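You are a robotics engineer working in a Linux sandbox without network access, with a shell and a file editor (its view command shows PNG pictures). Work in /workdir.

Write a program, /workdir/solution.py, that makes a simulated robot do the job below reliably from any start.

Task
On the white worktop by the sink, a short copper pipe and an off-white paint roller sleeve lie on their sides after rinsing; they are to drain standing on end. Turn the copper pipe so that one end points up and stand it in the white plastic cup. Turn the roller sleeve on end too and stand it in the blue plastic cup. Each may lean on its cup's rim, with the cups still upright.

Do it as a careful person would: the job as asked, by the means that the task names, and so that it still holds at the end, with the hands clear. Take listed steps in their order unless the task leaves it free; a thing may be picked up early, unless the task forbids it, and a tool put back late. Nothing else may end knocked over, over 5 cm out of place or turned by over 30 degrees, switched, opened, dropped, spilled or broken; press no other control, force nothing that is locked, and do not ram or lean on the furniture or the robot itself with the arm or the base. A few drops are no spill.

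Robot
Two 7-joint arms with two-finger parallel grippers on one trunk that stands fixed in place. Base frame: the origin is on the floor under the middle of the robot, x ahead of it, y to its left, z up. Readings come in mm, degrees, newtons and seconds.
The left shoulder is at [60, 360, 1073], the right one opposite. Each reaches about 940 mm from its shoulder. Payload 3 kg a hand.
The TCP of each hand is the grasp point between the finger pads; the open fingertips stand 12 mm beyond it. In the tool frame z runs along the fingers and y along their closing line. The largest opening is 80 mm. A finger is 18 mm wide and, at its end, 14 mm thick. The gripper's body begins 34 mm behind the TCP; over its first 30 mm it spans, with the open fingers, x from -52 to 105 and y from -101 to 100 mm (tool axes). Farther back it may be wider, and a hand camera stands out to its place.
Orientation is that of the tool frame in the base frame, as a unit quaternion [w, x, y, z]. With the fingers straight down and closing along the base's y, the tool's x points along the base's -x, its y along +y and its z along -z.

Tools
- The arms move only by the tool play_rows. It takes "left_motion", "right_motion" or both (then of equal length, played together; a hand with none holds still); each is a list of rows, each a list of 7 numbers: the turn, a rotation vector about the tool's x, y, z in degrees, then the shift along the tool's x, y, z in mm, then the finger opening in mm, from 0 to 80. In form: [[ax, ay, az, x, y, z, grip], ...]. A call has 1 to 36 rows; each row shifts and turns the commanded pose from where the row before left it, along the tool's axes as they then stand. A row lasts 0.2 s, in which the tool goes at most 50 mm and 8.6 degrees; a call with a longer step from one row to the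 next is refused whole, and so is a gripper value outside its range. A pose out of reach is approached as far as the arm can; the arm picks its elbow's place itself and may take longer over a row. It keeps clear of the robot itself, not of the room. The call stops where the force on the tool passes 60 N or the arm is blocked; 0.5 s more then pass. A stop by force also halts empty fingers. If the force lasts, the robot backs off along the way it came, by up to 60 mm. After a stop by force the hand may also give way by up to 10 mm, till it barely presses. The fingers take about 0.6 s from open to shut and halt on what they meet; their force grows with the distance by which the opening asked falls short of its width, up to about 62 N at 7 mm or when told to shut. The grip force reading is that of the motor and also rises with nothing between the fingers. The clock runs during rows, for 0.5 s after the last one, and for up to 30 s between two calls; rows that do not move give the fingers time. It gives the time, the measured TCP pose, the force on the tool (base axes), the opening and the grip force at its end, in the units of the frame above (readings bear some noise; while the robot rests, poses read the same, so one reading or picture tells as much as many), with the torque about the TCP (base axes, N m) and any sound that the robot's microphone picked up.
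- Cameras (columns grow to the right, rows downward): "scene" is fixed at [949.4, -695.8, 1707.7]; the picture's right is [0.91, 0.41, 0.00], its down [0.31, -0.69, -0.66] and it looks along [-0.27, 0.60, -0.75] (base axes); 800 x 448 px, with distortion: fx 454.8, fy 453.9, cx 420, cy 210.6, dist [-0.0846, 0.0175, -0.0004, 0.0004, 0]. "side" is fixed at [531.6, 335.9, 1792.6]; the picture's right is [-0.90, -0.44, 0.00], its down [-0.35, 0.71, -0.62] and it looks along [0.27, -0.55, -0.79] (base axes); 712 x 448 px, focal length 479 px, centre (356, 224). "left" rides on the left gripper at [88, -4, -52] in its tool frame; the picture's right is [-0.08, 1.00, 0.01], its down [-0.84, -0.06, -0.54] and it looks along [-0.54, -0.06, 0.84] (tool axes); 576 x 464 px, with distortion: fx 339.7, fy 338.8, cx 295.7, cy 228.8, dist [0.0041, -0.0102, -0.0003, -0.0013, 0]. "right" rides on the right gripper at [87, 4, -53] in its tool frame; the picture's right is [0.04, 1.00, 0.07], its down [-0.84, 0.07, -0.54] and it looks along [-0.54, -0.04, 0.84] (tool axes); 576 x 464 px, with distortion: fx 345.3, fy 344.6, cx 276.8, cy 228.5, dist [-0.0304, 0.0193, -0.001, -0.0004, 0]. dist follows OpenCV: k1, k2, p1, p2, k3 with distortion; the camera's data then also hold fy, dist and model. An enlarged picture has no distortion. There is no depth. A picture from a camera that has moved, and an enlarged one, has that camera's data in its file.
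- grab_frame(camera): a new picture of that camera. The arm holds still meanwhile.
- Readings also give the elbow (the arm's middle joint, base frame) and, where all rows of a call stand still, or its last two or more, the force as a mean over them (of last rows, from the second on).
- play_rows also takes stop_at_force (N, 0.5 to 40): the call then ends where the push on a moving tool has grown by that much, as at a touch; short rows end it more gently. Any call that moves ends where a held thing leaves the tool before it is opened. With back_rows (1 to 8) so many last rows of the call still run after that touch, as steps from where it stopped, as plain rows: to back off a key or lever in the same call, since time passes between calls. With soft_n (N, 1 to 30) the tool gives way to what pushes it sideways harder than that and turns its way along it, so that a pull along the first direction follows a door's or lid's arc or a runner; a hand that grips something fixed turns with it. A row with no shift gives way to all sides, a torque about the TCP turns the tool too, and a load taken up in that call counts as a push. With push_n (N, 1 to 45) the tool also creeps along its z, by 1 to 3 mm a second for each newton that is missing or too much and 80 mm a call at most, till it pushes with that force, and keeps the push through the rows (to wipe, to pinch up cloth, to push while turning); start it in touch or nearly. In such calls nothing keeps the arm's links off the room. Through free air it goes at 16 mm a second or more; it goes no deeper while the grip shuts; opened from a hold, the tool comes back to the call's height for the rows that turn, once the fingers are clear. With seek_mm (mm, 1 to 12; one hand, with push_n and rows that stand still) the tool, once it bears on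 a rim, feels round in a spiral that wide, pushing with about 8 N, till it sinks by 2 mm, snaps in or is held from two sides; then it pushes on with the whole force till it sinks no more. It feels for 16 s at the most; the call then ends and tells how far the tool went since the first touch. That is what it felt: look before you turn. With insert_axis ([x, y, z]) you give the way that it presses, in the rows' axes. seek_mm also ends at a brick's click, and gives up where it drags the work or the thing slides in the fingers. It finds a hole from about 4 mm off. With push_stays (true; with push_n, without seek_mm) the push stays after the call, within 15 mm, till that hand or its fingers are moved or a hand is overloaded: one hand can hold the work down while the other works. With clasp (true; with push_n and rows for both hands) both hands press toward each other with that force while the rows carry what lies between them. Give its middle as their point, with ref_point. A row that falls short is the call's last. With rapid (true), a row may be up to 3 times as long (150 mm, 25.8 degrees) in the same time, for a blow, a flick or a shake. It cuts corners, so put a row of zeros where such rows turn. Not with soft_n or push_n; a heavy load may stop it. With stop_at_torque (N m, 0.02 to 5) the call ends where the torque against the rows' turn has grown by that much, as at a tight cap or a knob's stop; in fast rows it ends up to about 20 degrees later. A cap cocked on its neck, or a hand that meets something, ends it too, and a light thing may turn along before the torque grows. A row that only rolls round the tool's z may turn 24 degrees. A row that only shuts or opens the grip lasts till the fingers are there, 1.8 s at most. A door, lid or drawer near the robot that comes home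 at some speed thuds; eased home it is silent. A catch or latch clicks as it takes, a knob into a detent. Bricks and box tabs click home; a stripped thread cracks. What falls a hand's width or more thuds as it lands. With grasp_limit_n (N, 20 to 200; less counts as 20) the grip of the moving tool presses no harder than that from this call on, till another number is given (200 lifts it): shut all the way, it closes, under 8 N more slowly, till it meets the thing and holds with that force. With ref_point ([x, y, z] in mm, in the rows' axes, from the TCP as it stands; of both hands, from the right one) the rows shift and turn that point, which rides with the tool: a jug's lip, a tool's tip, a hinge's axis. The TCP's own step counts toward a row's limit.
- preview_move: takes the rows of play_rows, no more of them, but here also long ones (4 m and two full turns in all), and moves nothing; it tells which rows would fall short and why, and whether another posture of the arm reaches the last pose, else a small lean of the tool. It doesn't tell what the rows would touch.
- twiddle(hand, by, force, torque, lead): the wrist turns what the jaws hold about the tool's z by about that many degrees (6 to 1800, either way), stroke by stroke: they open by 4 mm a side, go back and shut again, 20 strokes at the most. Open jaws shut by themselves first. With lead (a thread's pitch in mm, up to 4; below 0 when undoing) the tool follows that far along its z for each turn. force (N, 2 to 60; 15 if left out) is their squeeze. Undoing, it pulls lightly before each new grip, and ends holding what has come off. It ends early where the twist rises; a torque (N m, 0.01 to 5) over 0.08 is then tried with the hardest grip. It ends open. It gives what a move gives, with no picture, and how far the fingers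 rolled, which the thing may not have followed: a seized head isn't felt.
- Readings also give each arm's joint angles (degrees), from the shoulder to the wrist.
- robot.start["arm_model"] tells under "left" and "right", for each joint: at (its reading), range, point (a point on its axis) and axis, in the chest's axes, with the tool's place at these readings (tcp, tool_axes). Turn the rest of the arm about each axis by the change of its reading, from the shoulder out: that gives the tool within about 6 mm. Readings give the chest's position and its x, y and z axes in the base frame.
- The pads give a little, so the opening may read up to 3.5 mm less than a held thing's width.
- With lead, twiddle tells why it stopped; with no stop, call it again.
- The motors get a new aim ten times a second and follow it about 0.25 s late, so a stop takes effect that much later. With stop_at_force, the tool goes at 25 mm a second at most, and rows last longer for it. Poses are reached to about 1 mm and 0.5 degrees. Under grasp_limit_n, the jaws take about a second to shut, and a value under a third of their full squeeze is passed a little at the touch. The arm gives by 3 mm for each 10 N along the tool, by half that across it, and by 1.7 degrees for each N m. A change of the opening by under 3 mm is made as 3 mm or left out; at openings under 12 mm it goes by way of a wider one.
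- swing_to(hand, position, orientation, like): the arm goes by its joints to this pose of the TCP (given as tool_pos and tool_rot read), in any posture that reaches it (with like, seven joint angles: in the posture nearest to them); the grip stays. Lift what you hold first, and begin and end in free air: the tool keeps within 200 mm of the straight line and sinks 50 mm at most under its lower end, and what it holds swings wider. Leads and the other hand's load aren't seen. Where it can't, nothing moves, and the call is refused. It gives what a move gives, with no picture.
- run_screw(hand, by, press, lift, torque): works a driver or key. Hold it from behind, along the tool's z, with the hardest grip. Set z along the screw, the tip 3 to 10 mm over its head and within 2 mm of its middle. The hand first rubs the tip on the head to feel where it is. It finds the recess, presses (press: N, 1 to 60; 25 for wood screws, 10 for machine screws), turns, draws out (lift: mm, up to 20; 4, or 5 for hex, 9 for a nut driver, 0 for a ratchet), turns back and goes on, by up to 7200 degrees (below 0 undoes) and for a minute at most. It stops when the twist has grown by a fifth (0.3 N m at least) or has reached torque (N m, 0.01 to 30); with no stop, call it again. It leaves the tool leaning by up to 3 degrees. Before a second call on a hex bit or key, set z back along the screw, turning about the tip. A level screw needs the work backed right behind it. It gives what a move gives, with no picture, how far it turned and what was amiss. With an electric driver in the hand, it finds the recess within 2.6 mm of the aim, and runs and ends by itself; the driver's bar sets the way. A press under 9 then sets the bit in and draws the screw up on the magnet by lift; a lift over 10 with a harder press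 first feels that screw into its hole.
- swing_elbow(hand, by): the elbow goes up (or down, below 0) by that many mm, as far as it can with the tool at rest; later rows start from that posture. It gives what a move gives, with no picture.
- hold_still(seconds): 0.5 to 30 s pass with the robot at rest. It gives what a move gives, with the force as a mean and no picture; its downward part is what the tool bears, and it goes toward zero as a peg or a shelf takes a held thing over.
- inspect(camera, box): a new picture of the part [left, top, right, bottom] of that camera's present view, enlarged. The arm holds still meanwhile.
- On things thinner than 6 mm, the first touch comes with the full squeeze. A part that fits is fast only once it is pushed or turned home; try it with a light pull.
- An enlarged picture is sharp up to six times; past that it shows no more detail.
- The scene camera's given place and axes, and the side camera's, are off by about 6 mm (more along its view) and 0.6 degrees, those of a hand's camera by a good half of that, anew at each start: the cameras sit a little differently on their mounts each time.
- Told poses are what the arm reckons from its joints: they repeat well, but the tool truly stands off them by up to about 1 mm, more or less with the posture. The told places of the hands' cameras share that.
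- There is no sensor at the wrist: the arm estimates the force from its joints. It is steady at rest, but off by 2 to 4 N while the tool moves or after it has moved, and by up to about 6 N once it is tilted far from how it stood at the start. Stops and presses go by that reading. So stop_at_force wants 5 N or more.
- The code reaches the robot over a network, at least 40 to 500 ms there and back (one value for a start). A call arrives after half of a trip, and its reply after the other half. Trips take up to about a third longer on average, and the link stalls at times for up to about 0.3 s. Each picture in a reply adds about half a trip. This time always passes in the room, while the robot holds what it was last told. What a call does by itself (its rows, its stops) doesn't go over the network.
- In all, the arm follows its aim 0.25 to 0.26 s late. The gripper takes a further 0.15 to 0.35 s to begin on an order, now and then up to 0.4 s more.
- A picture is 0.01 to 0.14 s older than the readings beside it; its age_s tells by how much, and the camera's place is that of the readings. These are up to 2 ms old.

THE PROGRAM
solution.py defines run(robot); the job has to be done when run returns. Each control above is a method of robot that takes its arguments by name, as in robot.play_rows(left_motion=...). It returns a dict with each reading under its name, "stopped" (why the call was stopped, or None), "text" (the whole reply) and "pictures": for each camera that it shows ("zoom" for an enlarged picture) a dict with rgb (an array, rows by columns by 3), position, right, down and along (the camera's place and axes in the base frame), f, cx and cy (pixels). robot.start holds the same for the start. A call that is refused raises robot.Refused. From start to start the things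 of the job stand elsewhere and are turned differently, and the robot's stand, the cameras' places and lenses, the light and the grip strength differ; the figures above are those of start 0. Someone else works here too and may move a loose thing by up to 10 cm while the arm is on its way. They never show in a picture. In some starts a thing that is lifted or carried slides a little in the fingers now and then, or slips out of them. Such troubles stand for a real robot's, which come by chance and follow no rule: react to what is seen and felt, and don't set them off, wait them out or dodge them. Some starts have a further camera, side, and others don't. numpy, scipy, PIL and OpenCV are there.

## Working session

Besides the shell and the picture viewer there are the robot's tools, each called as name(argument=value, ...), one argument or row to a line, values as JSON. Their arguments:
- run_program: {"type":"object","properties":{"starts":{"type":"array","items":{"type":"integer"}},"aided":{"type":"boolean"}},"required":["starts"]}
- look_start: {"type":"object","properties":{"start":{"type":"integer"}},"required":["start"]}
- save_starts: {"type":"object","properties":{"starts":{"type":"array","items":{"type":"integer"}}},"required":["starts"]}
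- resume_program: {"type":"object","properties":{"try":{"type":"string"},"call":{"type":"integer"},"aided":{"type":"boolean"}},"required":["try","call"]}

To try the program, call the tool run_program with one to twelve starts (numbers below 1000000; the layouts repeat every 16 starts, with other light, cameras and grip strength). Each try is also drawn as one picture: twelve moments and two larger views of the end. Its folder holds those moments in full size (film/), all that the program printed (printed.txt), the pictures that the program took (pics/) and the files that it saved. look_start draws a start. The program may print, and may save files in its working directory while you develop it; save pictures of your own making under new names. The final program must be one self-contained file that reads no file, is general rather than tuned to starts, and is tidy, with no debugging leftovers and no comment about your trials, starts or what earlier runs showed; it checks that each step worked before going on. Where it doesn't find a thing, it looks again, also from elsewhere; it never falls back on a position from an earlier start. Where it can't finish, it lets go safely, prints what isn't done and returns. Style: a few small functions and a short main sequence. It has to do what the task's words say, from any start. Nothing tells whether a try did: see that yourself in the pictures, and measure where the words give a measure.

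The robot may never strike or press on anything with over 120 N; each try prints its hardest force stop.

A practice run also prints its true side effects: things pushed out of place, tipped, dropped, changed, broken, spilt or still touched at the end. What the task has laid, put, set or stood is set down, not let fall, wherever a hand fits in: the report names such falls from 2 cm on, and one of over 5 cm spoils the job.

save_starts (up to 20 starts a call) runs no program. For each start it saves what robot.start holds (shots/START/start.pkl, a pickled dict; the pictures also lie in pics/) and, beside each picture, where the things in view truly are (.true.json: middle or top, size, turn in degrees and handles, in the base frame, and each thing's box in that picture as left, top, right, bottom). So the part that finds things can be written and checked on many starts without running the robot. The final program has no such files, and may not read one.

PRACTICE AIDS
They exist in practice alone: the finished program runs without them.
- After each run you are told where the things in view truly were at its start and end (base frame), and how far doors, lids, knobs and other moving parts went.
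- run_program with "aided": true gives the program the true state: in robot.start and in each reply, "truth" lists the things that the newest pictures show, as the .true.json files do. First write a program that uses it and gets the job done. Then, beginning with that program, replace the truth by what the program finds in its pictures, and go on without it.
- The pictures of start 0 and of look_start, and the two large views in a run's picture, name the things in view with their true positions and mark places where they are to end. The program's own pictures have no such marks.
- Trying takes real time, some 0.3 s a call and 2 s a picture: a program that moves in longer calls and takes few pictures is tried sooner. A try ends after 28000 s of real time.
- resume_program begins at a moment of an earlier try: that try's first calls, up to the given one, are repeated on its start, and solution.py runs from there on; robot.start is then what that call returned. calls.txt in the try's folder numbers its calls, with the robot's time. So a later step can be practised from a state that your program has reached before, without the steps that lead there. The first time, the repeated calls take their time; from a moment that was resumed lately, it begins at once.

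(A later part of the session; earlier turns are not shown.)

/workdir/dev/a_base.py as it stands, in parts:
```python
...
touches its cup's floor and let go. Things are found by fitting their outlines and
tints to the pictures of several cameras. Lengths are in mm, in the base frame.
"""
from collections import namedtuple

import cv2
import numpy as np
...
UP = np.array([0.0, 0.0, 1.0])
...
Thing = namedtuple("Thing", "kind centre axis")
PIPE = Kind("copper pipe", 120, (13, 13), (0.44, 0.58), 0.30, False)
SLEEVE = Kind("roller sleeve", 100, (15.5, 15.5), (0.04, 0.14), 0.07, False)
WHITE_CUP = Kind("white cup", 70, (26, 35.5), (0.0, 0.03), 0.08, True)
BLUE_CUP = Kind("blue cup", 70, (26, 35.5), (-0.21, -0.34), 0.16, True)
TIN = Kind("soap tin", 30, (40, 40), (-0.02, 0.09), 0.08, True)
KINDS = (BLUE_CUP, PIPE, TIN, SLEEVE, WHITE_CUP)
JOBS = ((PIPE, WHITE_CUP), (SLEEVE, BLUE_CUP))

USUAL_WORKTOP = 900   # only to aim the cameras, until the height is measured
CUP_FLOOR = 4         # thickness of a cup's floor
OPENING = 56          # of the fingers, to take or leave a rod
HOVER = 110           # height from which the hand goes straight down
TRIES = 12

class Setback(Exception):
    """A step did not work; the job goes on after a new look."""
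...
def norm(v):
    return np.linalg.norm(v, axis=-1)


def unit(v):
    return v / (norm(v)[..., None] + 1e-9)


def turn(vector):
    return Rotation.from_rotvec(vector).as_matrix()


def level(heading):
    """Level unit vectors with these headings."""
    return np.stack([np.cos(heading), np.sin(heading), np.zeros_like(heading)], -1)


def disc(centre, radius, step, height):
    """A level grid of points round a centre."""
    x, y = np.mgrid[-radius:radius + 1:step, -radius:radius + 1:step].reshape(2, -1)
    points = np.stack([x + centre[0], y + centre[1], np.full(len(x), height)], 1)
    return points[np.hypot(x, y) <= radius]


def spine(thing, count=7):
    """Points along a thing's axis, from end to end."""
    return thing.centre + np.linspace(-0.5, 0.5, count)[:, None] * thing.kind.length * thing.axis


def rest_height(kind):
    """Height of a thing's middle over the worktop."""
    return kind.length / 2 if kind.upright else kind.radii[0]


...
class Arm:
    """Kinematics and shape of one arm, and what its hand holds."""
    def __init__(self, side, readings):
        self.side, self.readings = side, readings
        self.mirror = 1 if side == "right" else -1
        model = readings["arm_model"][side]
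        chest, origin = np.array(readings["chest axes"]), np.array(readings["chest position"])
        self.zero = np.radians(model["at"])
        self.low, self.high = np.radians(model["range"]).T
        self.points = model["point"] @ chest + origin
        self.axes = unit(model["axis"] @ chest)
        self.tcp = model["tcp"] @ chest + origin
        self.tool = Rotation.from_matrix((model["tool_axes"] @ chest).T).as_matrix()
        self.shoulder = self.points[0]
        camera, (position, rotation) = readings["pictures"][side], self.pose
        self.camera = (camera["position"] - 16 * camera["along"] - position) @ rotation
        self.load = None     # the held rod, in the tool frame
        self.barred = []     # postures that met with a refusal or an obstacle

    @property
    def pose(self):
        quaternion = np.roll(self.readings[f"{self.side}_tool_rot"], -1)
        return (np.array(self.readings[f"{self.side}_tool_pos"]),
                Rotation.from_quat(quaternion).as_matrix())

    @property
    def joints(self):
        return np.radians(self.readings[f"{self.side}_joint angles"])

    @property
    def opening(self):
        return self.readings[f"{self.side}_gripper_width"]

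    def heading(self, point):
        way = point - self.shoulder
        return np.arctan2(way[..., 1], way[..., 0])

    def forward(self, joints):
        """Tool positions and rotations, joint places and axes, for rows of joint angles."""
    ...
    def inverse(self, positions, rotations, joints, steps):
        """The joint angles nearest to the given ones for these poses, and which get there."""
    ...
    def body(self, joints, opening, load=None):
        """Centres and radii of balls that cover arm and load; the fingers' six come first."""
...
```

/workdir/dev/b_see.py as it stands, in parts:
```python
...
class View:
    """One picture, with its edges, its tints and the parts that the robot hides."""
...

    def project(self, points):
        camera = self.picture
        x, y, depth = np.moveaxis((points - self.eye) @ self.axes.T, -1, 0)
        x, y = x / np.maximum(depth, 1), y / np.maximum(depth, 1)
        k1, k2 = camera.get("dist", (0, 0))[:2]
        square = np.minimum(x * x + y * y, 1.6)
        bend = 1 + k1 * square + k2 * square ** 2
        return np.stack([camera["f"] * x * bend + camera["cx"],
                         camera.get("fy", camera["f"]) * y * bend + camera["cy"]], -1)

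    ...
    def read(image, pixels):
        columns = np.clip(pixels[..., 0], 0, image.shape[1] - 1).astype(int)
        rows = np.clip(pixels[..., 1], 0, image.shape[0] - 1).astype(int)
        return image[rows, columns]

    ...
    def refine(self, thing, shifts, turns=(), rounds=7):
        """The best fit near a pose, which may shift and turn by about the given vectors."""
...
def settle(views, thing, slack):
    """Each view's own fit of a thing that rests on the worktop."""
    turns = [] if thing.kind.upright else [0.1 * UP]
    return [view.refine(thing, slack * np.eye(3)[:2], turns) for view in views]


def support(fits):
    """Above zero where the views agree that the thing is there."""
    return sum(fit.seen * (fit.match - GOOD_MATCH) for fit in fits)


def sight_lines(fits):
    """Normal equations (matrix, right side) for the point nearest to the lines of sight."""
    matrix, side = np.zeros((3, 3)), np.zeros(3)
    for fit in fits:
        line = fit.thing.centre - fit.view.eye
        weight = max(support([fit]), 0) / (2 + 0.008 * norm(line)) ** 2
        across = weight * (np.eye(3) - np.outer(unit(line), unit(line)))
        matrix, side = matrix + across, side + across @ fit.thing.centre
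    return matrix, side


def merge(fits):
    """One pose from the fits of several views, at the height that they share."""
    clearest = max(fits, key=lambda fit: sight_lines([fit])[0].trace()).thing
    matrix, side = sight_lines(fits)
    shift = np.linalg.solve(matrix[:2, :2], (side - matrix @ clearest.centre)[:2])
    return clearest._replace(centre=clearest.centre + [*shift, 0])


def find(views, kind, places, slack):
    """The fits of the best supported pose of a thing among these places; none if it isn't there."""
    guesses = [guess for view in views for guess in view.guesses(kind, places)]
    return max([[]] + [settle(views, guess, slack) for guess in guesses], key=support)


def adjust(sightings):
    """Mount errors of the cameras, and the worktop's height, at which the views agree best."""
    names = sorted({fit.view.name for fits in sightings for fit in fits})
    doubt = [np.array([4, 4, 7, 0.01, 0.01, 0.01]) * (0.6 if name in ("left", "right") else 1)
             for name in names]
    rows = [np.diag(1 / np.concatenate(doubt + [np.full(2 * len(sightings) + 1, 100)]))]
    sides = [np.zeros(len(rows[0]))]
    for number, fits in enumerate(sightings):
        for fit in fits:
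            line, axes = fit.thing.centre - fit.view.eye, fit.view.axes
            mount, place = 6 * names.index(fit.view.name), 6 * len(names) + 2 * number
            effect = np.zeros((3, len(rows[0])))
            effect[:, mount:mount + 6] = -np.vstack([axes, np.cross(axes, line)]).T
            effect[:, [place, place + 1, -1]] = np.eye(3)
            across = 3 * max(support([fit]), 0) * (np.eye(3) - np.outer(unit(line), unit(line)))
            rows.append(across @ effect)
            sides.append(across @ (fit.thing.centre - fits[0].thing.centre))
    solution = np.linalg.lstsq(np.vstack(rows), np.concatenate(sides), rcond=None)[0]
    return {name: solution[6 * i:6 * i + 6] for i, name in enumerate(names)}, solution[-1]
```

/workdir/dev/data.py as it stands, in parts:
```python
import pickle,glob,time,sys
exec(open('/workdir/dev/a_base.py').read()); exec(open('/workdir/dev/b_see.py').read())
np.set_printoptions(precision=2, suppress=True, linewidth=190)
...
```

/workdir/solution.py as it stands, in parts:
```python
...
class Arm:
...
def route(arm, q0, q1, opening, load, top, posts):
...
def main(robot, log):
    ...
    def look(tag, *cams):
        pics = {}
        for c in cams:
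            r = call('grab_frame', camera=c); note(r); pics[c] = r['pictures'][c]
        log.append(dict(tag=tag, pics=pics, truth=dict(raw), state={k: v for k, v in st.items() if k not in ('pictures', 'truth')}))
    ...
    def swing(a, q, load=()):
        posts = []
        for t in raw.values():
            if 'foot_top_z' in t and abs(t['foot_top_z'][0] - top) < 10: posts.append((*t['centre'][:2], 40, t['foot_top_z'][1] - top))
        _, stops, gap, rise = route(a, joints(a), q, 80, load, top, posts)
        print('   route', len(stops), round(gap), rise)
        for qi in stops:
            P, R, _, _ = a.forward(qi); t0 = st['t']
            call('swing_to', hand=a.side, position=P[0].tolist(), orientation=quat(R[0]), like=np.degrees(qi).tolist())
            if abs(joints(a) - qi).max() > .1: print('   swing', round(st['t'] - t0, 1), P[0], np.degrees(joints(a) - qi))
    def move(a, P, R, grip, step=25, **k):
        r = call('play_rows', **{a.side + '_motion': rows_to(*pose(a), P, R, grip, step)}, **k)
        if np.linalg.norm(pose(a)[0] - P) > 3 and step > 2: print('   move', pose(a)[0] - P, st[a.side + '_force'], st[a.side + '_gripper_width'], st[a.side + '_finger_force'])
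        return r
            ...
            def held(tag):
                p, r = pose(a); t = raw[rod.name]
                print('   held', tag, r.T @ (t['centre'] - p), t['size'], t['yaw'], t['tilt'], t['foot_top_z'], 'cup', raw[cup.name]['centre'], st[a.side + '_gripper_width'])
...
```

```bash
cd /workdir && python3 - <<'EOF'
s=open('dev/a_base.py').read()
s=s.replace("(26, 35.5)","(26.5, 35.2)").replace("from collections import namedtuple\n","from collections import namedtuple\nfrom copy import copy\n")
s=s.replace("KINDS = (BLUE_CUP, PIPE, TIN, SLEEVE, WHITE_CUP)\nJOBS = ((PIPE, WHITE_CUP), (SLEEVE, BLUE_CUP))","KINDS = (BLUE_CUP, WHITE_CUP, TIN, PIPE, SLEEVE)\nCUP_FOR = {PIPE: WHITE_CUP, SLEEVE: BLUE_CUP}")
s=s.replace("OPENING = 56 ","OPENING = 52 ").replace("TRIES = 12","TRIES = 10")
s=s.replace('''        self.load = None     # the held rod, in the tool frame
''','''        self.held = None     # the kind of rod in the hand
        self.load = None     # its shape and pose there, in the tool frame
''')
s=s.replace('''    def heading(self, point):''','''    @property
    def carried(self):
        """The held rod in the base frame."""
        position, rotation = self.pose
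        return self.load._replace(centre=position + rotation @ self.load.centre,
                                  axis=rotation @ self.load.axis)

    def heading(self, point):''')
s=s.replace('''def rest_height(kind):''','''def in_tool(thing, position, rotation):
    return thing._replace(centre=(thing.centre - position) @ rotation, axis=thing.axis @ rotation)


def rest_height(kind):''')
open('dev/a_base.py','w').write(s)

s=open('dev/b_see.py').read()
s=s.replace('''    def project(self, points):''','''    def without(self, things):
        """This view with the given things blanked out."""
        view = copy(self)
        view.free = self.free.copy()
        for kind, centre, axis in things:
            if unit(centre - self.eye) @ self.axes[2] > 0.5:
                outline = self.outline(kind, centre[None], axis[None])[0][0]
                hull = cv2.convexHull(np.clip(outline, -5000, 5000).astype(np.int32))
                cv2.fillConvexPoly(view.free, hull, 0)
                cv2.polylines(view.free, [hull], True, 0, 3)
        return view

    def project(self, points):''')
i=s.index("def sight_lines"); 
s=s[:i]+'''def merge(fits):
    """One pose from the fits of several views: the nearest to their lines of sight."""
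    lines = np.array([fit.thing.centre - fit.view.eye for fit in fits])
    weights = np.array([max(support([fit]), 0) for fit in fits]) / (3 + 0.004 * norm(lines)) ** 2
    clearest = fits[weights.argmax()].thing
    matrix, side = np.zeros((3, 3)), np.zeros(3)
    for fit, line, weight in zip(fits, unit(lines), weights):
        across = weight * (np.eye(3) - np.outer(line, line))
        matrix, side = matrix + across, side + across @ (fit.thing.centre - clearest.centre)
    shift = np.linalg.solve(matrix[:2, :2], side[:2])
    return clearest._replace(centre=clearest.centre + [*shift, 0])


def find(views, kind, places, slack):
    """The fits of the best supported pose of a thing among these places; none if it isn't there."""
    guesses = [guess for view in views for guess in view.guesses(kind, places)]
    fits = max([[]] + [settle(views, guess, slack) for guess in guesses], key=support)
    return fits if support(fits) > 0.1 else []


def find_in_cup(views, kind, cup):
    """The rod, if its upper end is seen to stand out of the cup."""
    stub = kind._replace(length=kind.length + CUP_FLOOR - cup.kind.length)
    floor = cup.centre - (cup.kind.length / 2 - CUP_FLOOR) * UP
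    axes = unit(disc((0, 0), 45, 15, 100))
    feet = floor - 20 * axes * (1, 1, 0)
    guesses = [Thing(stub, foot + (kind.length - stub.length / 2) * axis, axis)
               for foot, axis in zip(feet, axes)]
    fits = max((settle(views, guess, 7) for guess in guesses), key=support)
    if support(fits) < 0.1:
        return None
    _, centre, axis = merge(fits)
    return Thing(kind, centre - (kind.length - stub.length) / 2 * axis, axis)


def adjust(sightings, top, top_doubt):
    """Mount errors of the cameras, and the worktop's height, at which the views agree best."""
    names = sorted({fit.view.name for fits in sightings for fit in fits})
    doubts = [np.array([4, 4, 7, 0.01, 0.01, 0.01]) * (0.6 if name in ("left", "right") else 1)
              for name in names] + [[100, 100]] * len(sightings) + [[top_doubt]]
    rows = [np.diag(1 / np.concatenate(doubts))]
    sides = [np.zeros(len(rows[0]))]
    for number, fits in enumerate(sightings):
        guess = np.append(fits[0].thing.centre[:2], top + rest_height(fits[0].thing.kind))
        for fit in fits:
            line, axes = fit.thing.centre - fit.view.eye, fit.view.axes
            mount, place = 6 * names.index(fit.view.name), 6 * len(names) + 2 * number
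            effect = np.zeros((3, len(rows[0])))
            effect[:, mount:mount + 6] = -np.vstack([axes, np.cross(axes, line)]).T
            effect[:, [place, place + 1, -1]] = np.eye(3)
            across = 3 * max(support([fit]), 0) * (np.eye(3) - np.outer(unit(line), unit(line)))
            rows.append(across @ effect)
            sides.append(across @ (fit.thing.centre - guess))
    solution = np.linalg.lstsq(np.vstack(rows), np.concatenate(sides), rcond=None)[0]
    return {name: solution[6 * i:6 * i + 6] for i, name in enumerate(names)}, top + solution[-1]

'''
s=s.replace("turns = [] if thing.kind.upright else [0.1 * UP]","turns = [] if thing.axis[2] > 0.5 else [0.1 * UP]")
open('dev/b_see.py','w').write(s)
EOF
cat > dev/c_cell.py <<'EOF'

# ---------------------------------------------------------------- what the robot knows

class Cell:
    """The robot, and what it knows of the worktop."""

    def __init__(self, robot):
        self.robot, self.readings = robot, dict(robot.start)
        self.arms = [Arm(side, self.readings) for side in ("left", "right")]
        self.fixed = [name for name in ("scene", "side") if name in robot.start["pictures"]]
        self.top = USUAL_WORKTOP
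        self.middle = np.mean([arm.shoulder for arm in self.arms], 0) + (650, 0, 0)
        self.things = {}      # by kind: where each was last seen
        self.sure = set()     # the kinds that the last look showed
        self.places = []      # where things have rested, so where there is worktop
        self.clutter = []     # places of other, coloured things
        self.sightings = []   # the fits that the cameras are adjusted by
        self.mounts = {}      # by camera: its mount's error

    def command(self, tool, **arguments):
        try:
            reply = getattr(self.robot, tool)(**arguments)
        except self.robot.Refused as why:
            raise Setback(f"{tool} was refused: {why}") from why
        self.readings.update(reply)
        for arm in self.arms:
            if arm.held and (arm.opening < 8 or "left the tool" in (reply["stopped"] or "")):
                name, arm.held, arm.load = arm.held.name, None, None
                raise Setback(f"the {name} slipped out of the fingers")
        return reply

    def view(self, name, picture=None):
        picture = picture or self.command("grab_frame", camera=name)["pictures"][name]
        centres, radii = zip(*(arm.body(arm.joints, arm.opening) for arm in self.arms))
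        return View(name, picture, (np.hstack(centres)[0], np.hstack(radii)),
                    disc(self.middle, 240, 12, self.top), self.mounts.get(name, np.zeros(6)))

    def others(self, *kinds):
        return [thing for kind, thing in self.things.items() if kind not in kinds]

    def views_of(self, views, *kinds):
        """The views with all but these kinds of thing blanked out."""
        carried = [arm.carried for arm in self.arms if arm.held]
        return [view.without(self.others(*kinds) + carried) for view in views]

    def search(self, views, kind, centre, radius, slack):
        places = disc(centre, radius, 4, self.top + rest_height(kind))
        return find(self.views_of(views, kind), kind, places, slack)

    def locate(self, views, kind):
        """Where the views show a thing: as before, near by, in its cup or anywhere else."""
        known, fits = self.things.get(kind), []
        if known and not self.stands(kind):
            known = known._replace(centre=np.append(known.centre[:2], self.top + rest_height(kind)))
            fits = settle(self.views_of(views, kind), known, 5)
            if support(fits) < 0.2 or not kind.upright:
                fits = max(fits, self.search(views, kind, known.centre, 132, 5), key=support)
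        if support(fits) <= 0 and CUP_FOR.get(kind) in self.things:
            cup = self.things[CUP_FOR[kind]]
            rod = find_in_cup(self.views_of(views, kind, cup.kind), kind, cup)
            if rod:
                return rod
        if support(fits) <= 0:
            fits = self.search(views, kind, self.middle, 440, 5)
        return merge(fits) if fits else None

    def update(self, views):
        self.sure = set()
        for kind in KINDS:
            thing = all(arm.held != kind for arm in self.arms) and self.locate(views, kind)
            if thing:
                self.things[kind] = thing
                self.sure.add(kind)

    def look(self, arm):
        """Look with this hand and the fixed cameras, at what is held and at the worktop."""
        views = [self.view(name) for name in [arm.side] + self.fixed]
        if arm.held:
            arm.load = in_tool(find_in_hand(views[0], arm.carried, *arm.pose), *arm.pose)
        self.update(views)

    def stands(self, rod):
        return rod in CUP_FOR and rod in self.things and self.things[rod].axis[2] > 0.5

    def posts(self, *but):
        """The obstacles on the worktop as upright posts: x, y, radius and height."""
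        posts = [(x, y, 15, 35) for x, y, _ in self.clutter]
        for thing in self.others(*but):
            points = spine(thing)
            radii = np.linspace(*thing.kind.radii, len(points))
            heights = points[:, 2] - self.top + radii * norm(thing.axis[:2])
            posts += zip(points[:, 0], points[:, 1], radii, heights)
        return posts


# ---------------------------------------------------------------- planning

Plan = namedtuple("Plan", "score arm joints position rotation")


def clearance(cell, centres, radii, posts):
    """For each set of balls, its least gap to the posts and, fingers apart, to the worktop."""
    heights = centres[..., 2] - cell.top
    gaps = (heights - radii)[:, 6:].min(1) + 5
    sets, balls = np.nonzero(heights - radii < 170)
    places, heights, radii = centres[sets, balls, :2], heights[sets, balls], radii[balls]
    nearest = np.full(len(sets), np.inf)
    for x, y, radius, height in posts:
        aside = np.maximum(np.hypot(places[:, 0] - x, places[:, 1] - y) - radius, 0)
        nearest = np.minimum(nearest, aside ** 2 + np.maximum(heights - height, 0) ** 2)
    np.minimum.at(gaps, sets, np.sqrt(nearest) - radii)
    return gaps


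def strain(arm, joints):
    """How awkward these postures are, reckoned like mm of lost clearance."""
    room = np.degrees(np.minimum(joints - arm.low, arm.high - joints).min(1))
    inward, _, swing, elbow, roll, _, _ = np.degrees(joints).T
    return (0.8 * np.maximum(20 - room, 0) + 0.2 * np.maximum(inward - 30, 0)
            + 0.15 * np.maximum(60 - elbow, 0) + 0.3 * np.maximum(elbow - 145, 0)
            + 0.05 * abs(swing) + 0.04 * abs(roll)
            + sum(20 * (abs(joints - barred).max(1) < 0.25) for barred in arm.barred))


def plan_descents(cell, arm, positions, rotations, posts, height=HOVER):
    """For each tool pose, the best posture from which to go straight down to it."""
    seeds = np.radians([(-0.4 * swing, 45, swing, 70, 0, 60, roll)
                        for swing in (-45, 0, 45) for roll in (-160, -45, 70)])
    pose = np.repeat(np.arange(len(positions)), len(seeds))
    joints = np.tile(seeds, (len(positions), 1))
    joints[:, 0] += arm.mirror * arm.heading(positions[pose])
    scores = np.full(len(pose), np.inf)
    for rise, steps in zip(np.linspace(0, height, 4), (40, 8, 8, 8)):
        joints, reached = arm.inverse(positions[pose] + rise * UP, rotations[pose], joints, steps)
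        joints, pose, scores = joints[reached], pose[reached], scores[reached]
        if not len(pose):
            break
        gaps = clearance(cell, *arm.body(joints, OPENING), posts)
        room = np.minimum(gaps, 30) + 2 * np.minimum(gaps - 6, 0)
        scores = np.minimum(scores, room - strain(arm, joints))
    plans = [Plan(-np.inf, arm, None, *pair) for pair in zip(positions, rotations)]
    for i in scores.argsort():
        plans[pose[i]] = plans[pose[i]]._replace(score=scores[i], joints=joints[i])
    return plans


def best(plans):
    return max(plans, key=lambda plan: plan.score)


def finger_drop(rotation):
    """How far the fingertips' lowest edge lies under the TCP."""
    return 9 * abs(rotation[2, 0]) - 12 * rotation[2, 2]


def grasp_pose(cell, rod, tilt, inset):
    """The tool on a lying rod, inset from its rear end, the fingers tilted toward its front."""
    sin, cos = np.sin(np.radians(tilt)), np.cos(np.radians(tilt))
    x, z = cos * rod.axis + sin * UP, sin * rod.axis - cos * UP
    rotation = np.stack([x, np.cross(z, x), z], 1)
    point = rod.centre - (rod.kind.length / 2 - inset) * rod.axis
    return np.append(point[:2], cell.top + finger_drop(rotation) + 2), rotation


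def plan_grasps(cell, arm, rods, tilt, inset):
    positions, rotations = zip(*(grasp_pose(cell, rod, tilt, inset) for rod in rods))
    return plan_descents(cell, arm, np.array(positions), np.array(rotations),
                         cell.posts(rods[0].kind))


def cup_poses(cell, load, cup, headings):
    """Tool poses with these headings at which the held rod stands upright on the cup's floor."""
    upright = Rotation.align_vectors([-UP, (0, 1, 0)], [load.axis, (0, 1, 0)], [100, 1])[0]
    rotations = turn(np.outer(headings, UP)) @ upright.as_matrix()
    floor = np.append(cell.things[cup].centre[:2], cell.top + CUP_FLOOR)
    return floor - rotations @ spine(load)[-1], rotations


def plan_standing(cell, arm, rod, load):
    """The best way for this arm to stand a rod in its cup, if it is held like that."""
    cup = CUP_FOR[rod]
    swerves = np.arange(-72, 73, 9)
    headings = arm.heading(cell.things[cup].centre) + np.radians(swerves)
    plans = plan_descents(cell, arm, *cup_poses(cell, load, cup, headings), cell.posts(rod, cup))
    return best(plan._replace(score=plan.score - 0.06 * abs(swerve))
                for plan, swerve in zip(plans, swerves))


def choose_grasp(cell, kind):
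    """The best grasp of a rod: its plan, its tilt and inset, and whether it leads to the cup."""
    rod = cell.things[kind]
    ends = [rod, rod._replace(axis=-rod.axis)]
    options = []
    for arm in cell.arms:
        for inset in {13, max(13, kind.length - 95)}:
            for tilt in (30, 35, 40, 45, 50):
                grasp = best(plan_grasps(cell, arm, ends, tilt, inset))
                if grasp.score > -np.inf:
                    load = in_tool(rod, *grasp_pose(cell, rod, tilt, inset))
                    both = grasp.score, plan_standing(cell, arm, kind, load).score
                    score = min(both) + 0.2 * sum(both) - 0.7 * abs(tilt - 40) + 0.4 * inset
                    options.append((score, grasp, tilt, inset, True))
        for inset in (13, kind.length / 2):
            for tilt in (-15, 0, 15, 30, 45):
                grasp = best(plan_grasps(cell, arm, ends, tilt, inset))
                options.append((grasp.score - 20 + 0.05 * inset, grasp, tilt, inset, False))
    score, *choice = max(options, key=lambda option: option[0])
    if score < -45:
        raise Setback(f"no hand can get at the {kind.name}")
    return choice


def plan_laying(cell, arm):
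    """Where to lay the held rod on free worktop, so that it can be taken to its cup from there."""
    kind, load = arm.held, arm.load
    spots = disc(cell.middle, 300, 30, cell.top + rest_height(kind))
    spots = spots[Delaunay(cell.places, qhull_options="QJ").find_simplex(spots[:, :2]) >= 0]
    spots = np.vstack([spots, [(*place, cell.top + rest_height(kind)) for place in cell.places]])
    room = np.min([norm(spots[:, :2] - post[:2]) - post[2] for post in cell.posts(kind)], 0)
    merit = np.minimum(room - 110, 0) - 0.03 * norm(spots - arm.carried.centre)
    chosen = np.repeat(merit.argsort()[-10:], 12)
    rods = [Thing(kind, spots[spot], level(np.radians(30 * i))) for i, spot in enumerate(chosen)]
    next_load = in_tool(rods[0], *grasp_pose(cell, rods[0], 40, 13))
    onward = np.full(len(rods), -30.0)
    for taker in cell.arms:
        standing = plan_standing(cell, taker, kind, next_load).score
        taking = np.reshape([p.score for p in plan_grasps(cell, taker, rods, 40, 13)], (-1, 12))
        either_end = np.maximum(taking, np.roll(taking, 6, 1)).ravel()
        onward = np.maximum(onward, np.minimum(either_end, standing))
    tilt = min(np.degrees(np.arctan2(load.axis[2], load.axis[0])), 45)
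    plans = plan_grasps(cell, arm, rods, tilt, kind.length / 2 - load.centre @ load.axis)
    return best(plan._replace(score=plan.score + bonus)
                for plan, bonus in zip(plans, onward + merit[chosen]))


def plan_route(cell, arm, goal):
    """Postures by way of which the arm swings to a goal, raised as far as obstacles ask for."""
    fewest = int(abs(goal - arm.joints).max() / np.radians(50 if arm.held else 120)) + 1
    routes = []
    for legs in (fewest, fewest + 1, fewest + 3):
        for rise in (0, 3, 6, 10, 15):
            stops = np.linspace(arm.joints, goal, legs + 1)
            stops[1:-1, 1] -= np.radians(rise)
            path = np.linspace(stops[:-1], stops[1:], 12).reshape(-1, 7)
            gaps = clearance(cell, *arm.body(path, arm.opening, arm.load), cell.posts())
            score = min(gaps.min(), 40) + np.minimum(gaps, 45).mean() - 0.3 * rise - legs
            routes.append((score, stops[1:]))
    return max(routes, key=lambda route: route[0])[1]

EOF
cat >> dev/b_see.py <<'EOF'

def find_gripped(view, rod, position, rotation):
    """The shape and pose of a rod that still lies on the worktop, between the shut fingers."""
    across = rotation[:, 1]
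    centre = rod.centre - ((rod.centre - position) @ across) * across
    fits = [view.refine(Thing(rod.kind._replace(squash=squash), centre, rod.axis),
                        [3 * across], [0.04 * UP]) for squash in np.arange(0.5, 1.1, 0.012)]
    rod = max(fits, key=lambda fit: fit.match).thing
    return view.refine(rod, [8 * rod.axis]).thing


def find_in_hand(view, rod, position, rotation):
    """The pose of a held rod, which may have slid and swivelled between the pads."""
    hinge = rotation[:, 1]
    found = view.refine(rod, [0 * hinge], rounds=1)
    bar = found.match + 0.03
    for angle in np.radians([0, -10, 10, -20, 20, 30, 45, 60]):
        swivel = turn(-angle * hinge)
        guess = Thing(rod.kind, position + swivel @ (rod.centre - position), swivel @ rod.axis)
        aside = np.cross(hinge, guess.axis)
        guess = view.refine(guess, [4 * aside], [0.08 * hinge]).thing
        guess = view.refine(guess, [15 * guess.axis]).thing
        fit = view.refine(guess, [2 * aside, 2 * guess.axis], [0.03 * hinge])
        in_pads = abs((fit.thing.centre - position) @ np.cross(hinge, fit.thing.axis)) < 16
        if in_pads and fit.match > bar:
            found, bar = fit, fit.match
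    return found.thing

EOF
cat > dev/d_job.py <<'EOF'

# ---------------------------------------------------------------- moving

REST = np.radians([0, -35, 0, 135, 0, 80, 0])


def move(cell, arm, position, rotation, step=25, **options):
    """Take the tool straight to a pose, in steps of that many mm. True if it got there."""
    here, facing = arm.pose
    twist = Rotation.from_matrix(facing.T @ rotation).as_rotvec()
    count = min(int(max(norm(position - here) / step, np.degrees(norm(twist)) / 5)) + 1, 36)
    rows = [[*np.degrees(twist) / count,
             *(position - here) @ facing @ turn(twist * i / count) / count,
             0 if arm.held else OPENING] for i in range(count)]
    motion = {f"{arm.side}_motion": np.array(rows).tolist()}
    return not cell.command("play_rows", **motion, **options)["stopped"]


def set_fingers(cell, arm, opening):
    cell.command("play_rows", **{f"{arm.side}_motion": [[0, 0, 0, 0, 0, 0, opening]] * 3})


def lower(cell, arm, position, rotation, beyond):
    """Go down to a pose and a little beyond, until something is felt. Gives the height left."""
    for depth, step in ((-9, 5), (beyond, 1.2)):
        for _ in range(3):
            before = arm.pose[0][2]
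            if move(cell, arm, position - depth * UP, rotation, step, stop_at_force=8):
                break
            if before - arm.pose[0][2] < 1.5:
                return arm.pose[0][2] - position[2]
    return arm.pose[0][2] - position[2]


def rise(cell, arm):
    """Take the hand straight up into free air."""
    position, rotation = arm.pose
    lowest = spine(arm.carried)[:, 2].min() if arm.held else position[2]
    near = [height for x, y, _, height in cell.posts() if norm(position[:2] - (x, y)) < 30]
    lift = cell.top + HOVER + 15 + max(near, default=0) / 2 - lowest
    if lift > 5:
        move(cell, arm, position + lift * UP, rotation)


def swing(cell, arm, goal):
    """Swing an arm to a posture, with the other one at rest."""
    for other in cell.arms:
        target = goal if other is arm else REST
        if other is not arm and abs(other.joints - target).max() > 0.2:
            follow_route(cell, other, target)
    follow_route(cell, arm, goal)


def follow_route(cell, arm, goal):
    arm.barred.append(goal)
    for joints in plan_route(cell, arm, goal):
        position, rotation, _, _ = arm.forward(joints)
        orientation = np.roll(Rotation.from_matrix(rotation[0]).as_quat(), 1)
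        stopped = cell.command("swing_to", hand=arm.side, position=position[0].tolist(),
                               orientation=orientation.tolist(),
                               like=np.degrees(joints).tolist())["stopped"]
        if stopped:
            raise Setback(stopped)
    arm.barred.pop()


# ---------------------------------------------------------------- the steps of the job

def rough_look(cell, views, radius):
    """Find what can be found before the cameras are adjusted, and so the work's middle."""
    cell.things, cell.sightings = {}, []
    for kind in KINDS:
        fits = cell.search(views, kind, cell.middle, radius, 20)
        if fits:
            cell.things[kind] = merge(fits)
            cell.sightings.append(fits)
    if cell.things:
        centres = np.array([thing.centre for thing in cell.others()])
        cell.middle = (centres.min(0) + centres.max(0)) / 2
        cell.top = adjust(cell.sightings, cell.top, 100)[1]


def overviews(cell, swerves):
    """Views of the worktop from the hands, held high over it, and from the fixed cameras."""
    views = []
    reaches = [norm(cell.middle - arm.shoulder) for arm in cell.arms]
    for arm, reach in zip(cell.arms, reaches):
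        for swerve in swerves if reach < min(reaches) + 250 else ():
            rotation = turn((arm.heading(cell.middle) + np.radians(swerve)) * UP) * (-1, 1, -1)
            way = (cell.middle + 170 * rotation[:, 0] - arm.shoulder)[:2]
            place = np.append(arm.shoulder[:2] + unit(way) * min(norm(way), 640), cell.top + 340)
            plan = plan_descents(cell, arm, place[None], rotation[None], [], 0)[0]
            if plan.score > -np.inf:
                swing(cell, arm, plan.joints)
                views.append(cell.view(arm.side))
    return views + [cell.view(name) for name in cell.fixed]


def survey(cell):
    """Find the things and the worktop's height, and adjust the cameras to each other."""
    pictures = cell.robot.start["pictures"]
    for radius in (700, 440):
        views = [cell.view(name, picture) for name, picture in pictures.items()]
        rough_look(cell, views, radius)
    views += overviews(cell, (-28, 28))
    rough_look(cell, views, 440)
    cell.mounts, cell.top = adjust(cell.sightings, cell.top, 100)
    cell.sure = set(cell.things)
    cell.places = [thing.centre[:2] for thing in cell.others()]
    spots = disc(cell.middle, 340, 20, cell.top + 20)
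    votes = 0
    for view in cell.views_of(views):
        pixels = view.project(spots)
        votes += view.read(view.free, pixels) * ((norm(view.read(view.tint, pixels)) > 0.3) - 0.7)
    cell.clutter = spots[votes > 0]


def pick_up(cell, kind):
    """Take a lying rod. Gives the arm, and whether the grasp is one that leads to the cup."""
    (_, arm, joints, position, rotation), tilt, inset, for_cup = choose_grasp(cell, kind)
    swing(cell, arm, joints)
    for height in (HOVER, 38):
        move(cell, arm, position + height * UP, rotation)
        cell.look(arm)
        rod = cell.things[kind]
        rod = rod._replace(axis=rod.axis * np.sign(rod.axis @ rotation[:, 0]))
        if kind not in cell.sure or cell.stands(kind):
            raise Setback(f"the {kind.name} no longer lies where it did")
        aim, facing = grasp_pose(cell, rod, tilt, inset)
        if norm(aim - position) > 15 or facing[:, 1] @ rotation[:, 1] < 0.98:
            raise Setback(f"the {kind.name} has moved")
        position, rotation = aim, facing
    left_over = lower(cell, arm, position, rotation, 14)
    if left_over > 8:
        arm.barred.append(joints)
        raise Setback(f"the hand met something on its way down to the {kind.name}")
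    cell.mounts, cell.top = adjust(cell.sightings, cell.top + left_over + 2, 0.3)
    rod = rod._replace(centre=np.append(rod.centre[:2], cell.top + rest_height(kind)))
    move(cell, arm, *grasp_pose(cell, rod, tilt, inset))
    set_fingers(cell, arm, 0)
    if not 0.9 < arm.opening / kind.radii[0] < 2.3:
        raise Setback(f"the fingers did not close on the {kind.name}")
    arm.load = in_tool(find_gripped(cell.view(arm.side), rod, *arm.pose), *arm.pose)
    arm.held = cell.things.pop(kind).kind
    rise(cell, arm)
    cell.look(arm)
    return arm, for_cup


def let_go(cell, arm):
    """Open the fingers, go up and look at what was left."""
    cell.things[arm.held] = arm.carried._replace(kind=arm.held, axis=-arm.carried.axis)
    arm.held = arm.load = None
    set_fingers(cell, arm, OPENING)
    rise(cell, arm)
    cell.look(arm)


def go_into_cup(cell, arm, plan):
    """Lower the held rod onto its cup's floor, looking on the way. True if it got there."""
    cup, position, rotation = CUP_FOR[arm.held], plan.position, plan.rotation
    heading = np.arctan2(-rotation[0, 1], rotation[1, 1])
    for height, slack in ((HOVER, 25), (76, 25), (40, 12)):
        if height < HOVER:
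            move(cell, arm, position + height * UP, rotation, 5, stop_at_force=10)
        cell.look(arm)
        [aim], [rotation] = cup_poses(cell, arm.load, cup, [heading])
        if norm(aim - position) > slack or (height < cup.length and cup not in cell.sure):
            return False
        position = aim
        move(cell, arm, position + height * UP, rotation, 5)
    spare = position[2] - finger_drop(rotation) - (cell.top + cup.length + 2)
    return lower(cell, arm, position, rotation, min(spare, 6)) < 10


def put_in_cup(cell, arm):
    """Stand the held rod in its cup. False if that can't be done with this hold."""
    for _ in range(3):
        plan = plan_standing(cell, arm, arm.held, arm.load)
        if plan.score < -20:
            break
        swing(cell, arm, plan.joints)
        if go_into_cup(cell, arm, plan):
            let_go(cell, arm)
            return True
        rise(cell, arm)
    return False


def lay_down(cell, arm):
    """Lay the held rod on free worktop."""
    plan = plan_laying(cell, arm)
    if plan.score == -np.inf:
        raise Setback(f"there is no place to lay the {arm.held.name}")
    swing(cell, arm, plan.joints)
    lower(cell, arm, plan.position, plan.rotation, 6)
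    let_go(cell, arm)


def recover(cell):
    """After a setback: empty the hands, take them up into free air and look again."""
    for arm in cell.arms:
        if not arm.held and arm.opening < OPENING - 5:
            set_fingers(cell, arm, OPENING)
        rise(cell, arm)
        if arm.held:
            lay_down(cell, arm)
    cell.look(min(cell.arms, key=lambda arm: norm(arm.pose[0] - cell.middle)))


def is_done(cell, rod):
    return cell.stands(rod) and {rod, CUP_FOR[rod]} <= cell.sure


def stand_in_cup(cell, rod):
    """Go on until the rod is seen to stand in its cup, or the tries are used up."""
    needed, upset = {rod, CUP_FOR[rod]}, False
    for attempt in range(TRIES):
        try:
            if upset:
                recover(cell)
            if not needed <= cell.sure:
                cell.update(overviews(cell, ((0,), (-35, 35), (-15, 50), (-50, 15))[attempt % 4]))
            if not needed <= cell.sure:
                raise Setback("not found: " + ", ".join(kind.name for kind in needed - cell.sure))
            if is_done(cell, rod):
                return
            arm, for_cup = pick_up(cell, rod)
            if not (for_cup and put_in_cup(cell, arm)):
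                lay_down(cell, arm)
            upset = False
        except Setback as why:
            print(f"Setback: {why}")
            upset = True


def run(robot):
    cell = Cell(robot)
    survey(cell)
    for rod in CUP_FOR:
        stand_in_cup(cell, rod)
    swing(cell, cell.arms[0], REST)
    cell.update([cell.view(name) for name in ["left", "right"] + cell.fixed])
    for rod, cup in CUP_FOR.items():
        state = "Done: the {} stands" if is_done(cell, rod) else "Not done: the {} is not seen"
        print(f"{state.format(rod.name)} in the {cup.name}.")
EOF
cat > dev/z_debug.py <<'EOF'


# ---- debug wrapper (development only)
import pickle, time, sys, traceback
_run = run
_N = {'copper ferrule pipe': PIPE, 'mini roller sleeve': SLEEVE, 'white mixing cup': WHITE_CUP, 'blue mixing cup': BLUE_CUP, 'open soap paste tin': TIN}
def run(robot):
    import contextlib
    np.set_printoptions(precision=1, suppress=True, linewidth=200)
    truth = {}; log = []
    if NO_SIDE: robot.start['pictures'].pop('side', None)
    def note(r):
        tr = r.get('truth') or []
        for t in (tr['things'] if isinstance(tr, dict) else tr):
            if t['name'] in _N: truth[_N[t['name']]] = t
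    note(robot.start)
    oc = Cell.command
    def command(self, tool, **k):
        r = oc(self, tool, **k); note(r)
        if r['stopped'] and 'as much as' not in r['stopped']: print('  STOP', r['stopped'])
        for l in r['text'].split('\n'):
            if not l.startswith(('left', 'right', 'chest', 't:', 'taken', 'stopped')): print('  TEXT', l)
        return r
    Cell.command = command
    def report(cell, tag):
        o = []
        for k, t in cell.things.items():
            o.append(k.name[:2] + ('' if k in cell.sure else '?') + ('^' if cell.stands(k) else '') + (' %.0f' % norm((t.centre - truth[k]['centre'])[:2]) if k in truth else ' %.0f,%.0f' % tuple(t.centre[:2])))
        for a in cell.arms:
            if a.held:
                c = a.carried; s = 'held (%.0f,%.0f) %.0fdeg sq%.2f' % (a.load.centre[0], a.load.centre[2], np.degrees(np.arctan2(a.load.axis[2], a.load.axis[0])), a.load.kind.squash)
                if a.held in truth:
                    t = truth[a.held]; s += ' err %.1f tilt %.0f/%.0f' % (norm(c.centre - t['centre']), np.degrees(np.arcsin(min(1, abs(c.axis[2])))), t['tilt'])
                o.append(s)
        print('  ', tag, cell.readings['t'], ' | '.join(o))
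    ou = Cell.update
    def update(self, views):
        before = {k.name: (t.centre, t.axis) for k, t in self.things.items()}
        ou(self, views); report(self, 'look%d' % len(log))
        log.append(dict(pics=[(v.name, {**v.picture, 'rgb': cv2.imencode('.png', v.picture['rgb'])[1]}) for v in views], truth={k.name: t for k, t in truth.items()}, before=before,
            after={k.name: (t.centre, t.axis) for k, t in self.things.items()}, top=self.top, middle=self.middle, mounts=self.mounts, clutter=self.clutter, places=self.places,
            loads=[a.held and (a.held.name, a.load.kind.squash, a.load.centre, a.load.axis) for a in self.arms],
            state={k: v for k, v in self.readings.items() if k not in ('pictures', 'truth')}))
    Cell.update = update
    g = globals()
    def wrap(name, show):
        f = g[name]
        def w(*a, **k):
            t0 = time.process_time(); r = f(*a, **k); s = show(r, *a)
            if s: print(' ', name, s, '(%.0fs)' % (time.process_time() - t0))
            return r
        g[name] = w
    true_top = lambda: truth[BLUE_CUP]['foot_top_z'][0] if BLUE_CUP in truth else 0
    wrap('choose_grasp', lambda r, c, k: f'{k.name} {r[0].arm.side} {r[0].score:.0f} {r[1:]} {np.degrees(r[0].joints).round()}')
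    wrap('go_into_cup', lambda r, c, a, p: f'{r} score {p.score:.0f} {np.degrees(p.joints).round()}')
    wrap('plan_laying', lambda r, *a: f'{r.score:.0f} {r.position}')
    wrap('lower', lambda r, c, *a: f'{r:.1f} top {c.top - true_top():.1f}')
    wrap('rough_look', lambda r, c, *a: report(c, 'rough') or f'top {c.top - true_top():.1f}')
    with open('out.txt', 'w') as f, contextlib.redirect_stdout(f):
        try: _run(robot)
        except Exception: print('CRASH', traceback.format_exc()[-1200:])
        print('cpu', round(time.process_time()))
    pickle.dump((robot.start, log), open('log.pkl', 'wb'))
EOF
cat > dev/build.sh <<'EOF'
#!/bin/bash
# usage: build.sh final | debug | noside
cd /workdir
cat dev/a_base.py dev/b_see.py dev/c_cell.py dev/d_job.py > dev/core.py
cp dev/core.py solution.py
if [ "$1" != final ]; then cat dev/z_debug.py >> solution.py; [ "$1" = noside ] && echo "NO_SIDE = True" >> solution.py || echo "NO_SIDE = False" >> solution.py; fi
python3 -m py_compile solution.py && wc -l solution.py
EOF
chmod +x dev/build.sh; bash dev/build.sh noside
```

```text
975 solution.py
```

run_program(
  starts=[5,9],
  aided=true,
)

```text
start 5: the program ran to its end; ended at 350 s after 247 calls; force stops 0; side effects: none; picture: runs/011_start5/film.png
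truly, at the start (base frame, mm): copper ferrule pipe middle [790.0, -242.0, 931.0], turned 116.0 degrees; white mixing cup middle [859.0, -61.0, 954.0], turned 179.0 degrees; mini roller sleeve middle [673.0, 5.0, 934.0], turned -4.0 degrees; blue mixing cup middle [900.0, 31.0, 954.0], turned -98.0 degrees
truly, at the end (base frame, mm): copper ferrule pipe middle [860.0, -63.0, 982.0], turned -134.0 degrees; white mixing cup middle [859.0, -61.0, 954.0], turned 179.0 degrees; mini roller sleeve middle [893.0, 42.0, 972.0], turned -119.0 degrees; blue mixing cup middle [897.0, 35.0, 954.0], turned -97.0 degrees; copper hide glue kettle middle [642.0, 420.0, 899.0], turned 107.0 degrees; measuring jug middle [620.0, 572.0, 923.0], turned -56.0 degrees; hide glue heater switch middle [765.0, 411.0, 896.0], turned to 0.0 degrees (shut 0.0, open 90.0)
truly, parts that move: hide glue heater switch turns from 0 (shut) to 90 (open) degrees: 0 at the start, 0 to 0 on the way, 0 at the end

start 9: the program ran to its end; ended at 230 s after 126 calls; force stops 0; side effects: none; picture: runs/011_start9/film.png
truly, at the start (base frame, mm): copper ferrule pipe middle [709.0, -86.0, 924.0], turned 3.0 degrees; white mixing cup middle [781.0, -216.0, 946.0], turned 172.0 degrees; mini roller sleeve middle [678.0, 122.0, 926.0], turned 144.0 degrees; blue mixing cup middle [789.0, 78.0, 946.0], turned 164.0 degrees; open soap paste tin middle [800.0, 218.0, 926.0], turned -159.0 degrees; copper hide glue kettle middle [608.0, 534.0, 891.0], turned 111.0 degrees
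truly, at the end (base frame, mm): copper ferrule pipe middle [777.0, -215.0, 975.0], turned -10.0 degrees; white mixing cup middle [780.0, -216.0, 946.0], turned 172.0 degrees; mini roller sleeve middle [793.0, 76.0, 965.0], turned -164.0 degrees; blue mixing cup middle [789.0, 77.0, 946.0], turned 164.0 degrees; copper hide glue kettle middle [608.0, 534.0, 891.0], turned 111.0 degrees
truly, parts that move: brush sink cupboard door turns from 0 (shut) to 94 (open) degrees: 0 at the start, 0 to 0 on the way, 0 at the end; tap spout turns from 0 (shut) to 60 (open) degrees: 0 at the start, 0 to 0 on the way, 0 at the end; hide glue heater switch turns from 0 (shut) to 90 (open) degrees: 0 at the start, 0 to 0 on the way, 0 at the end
```

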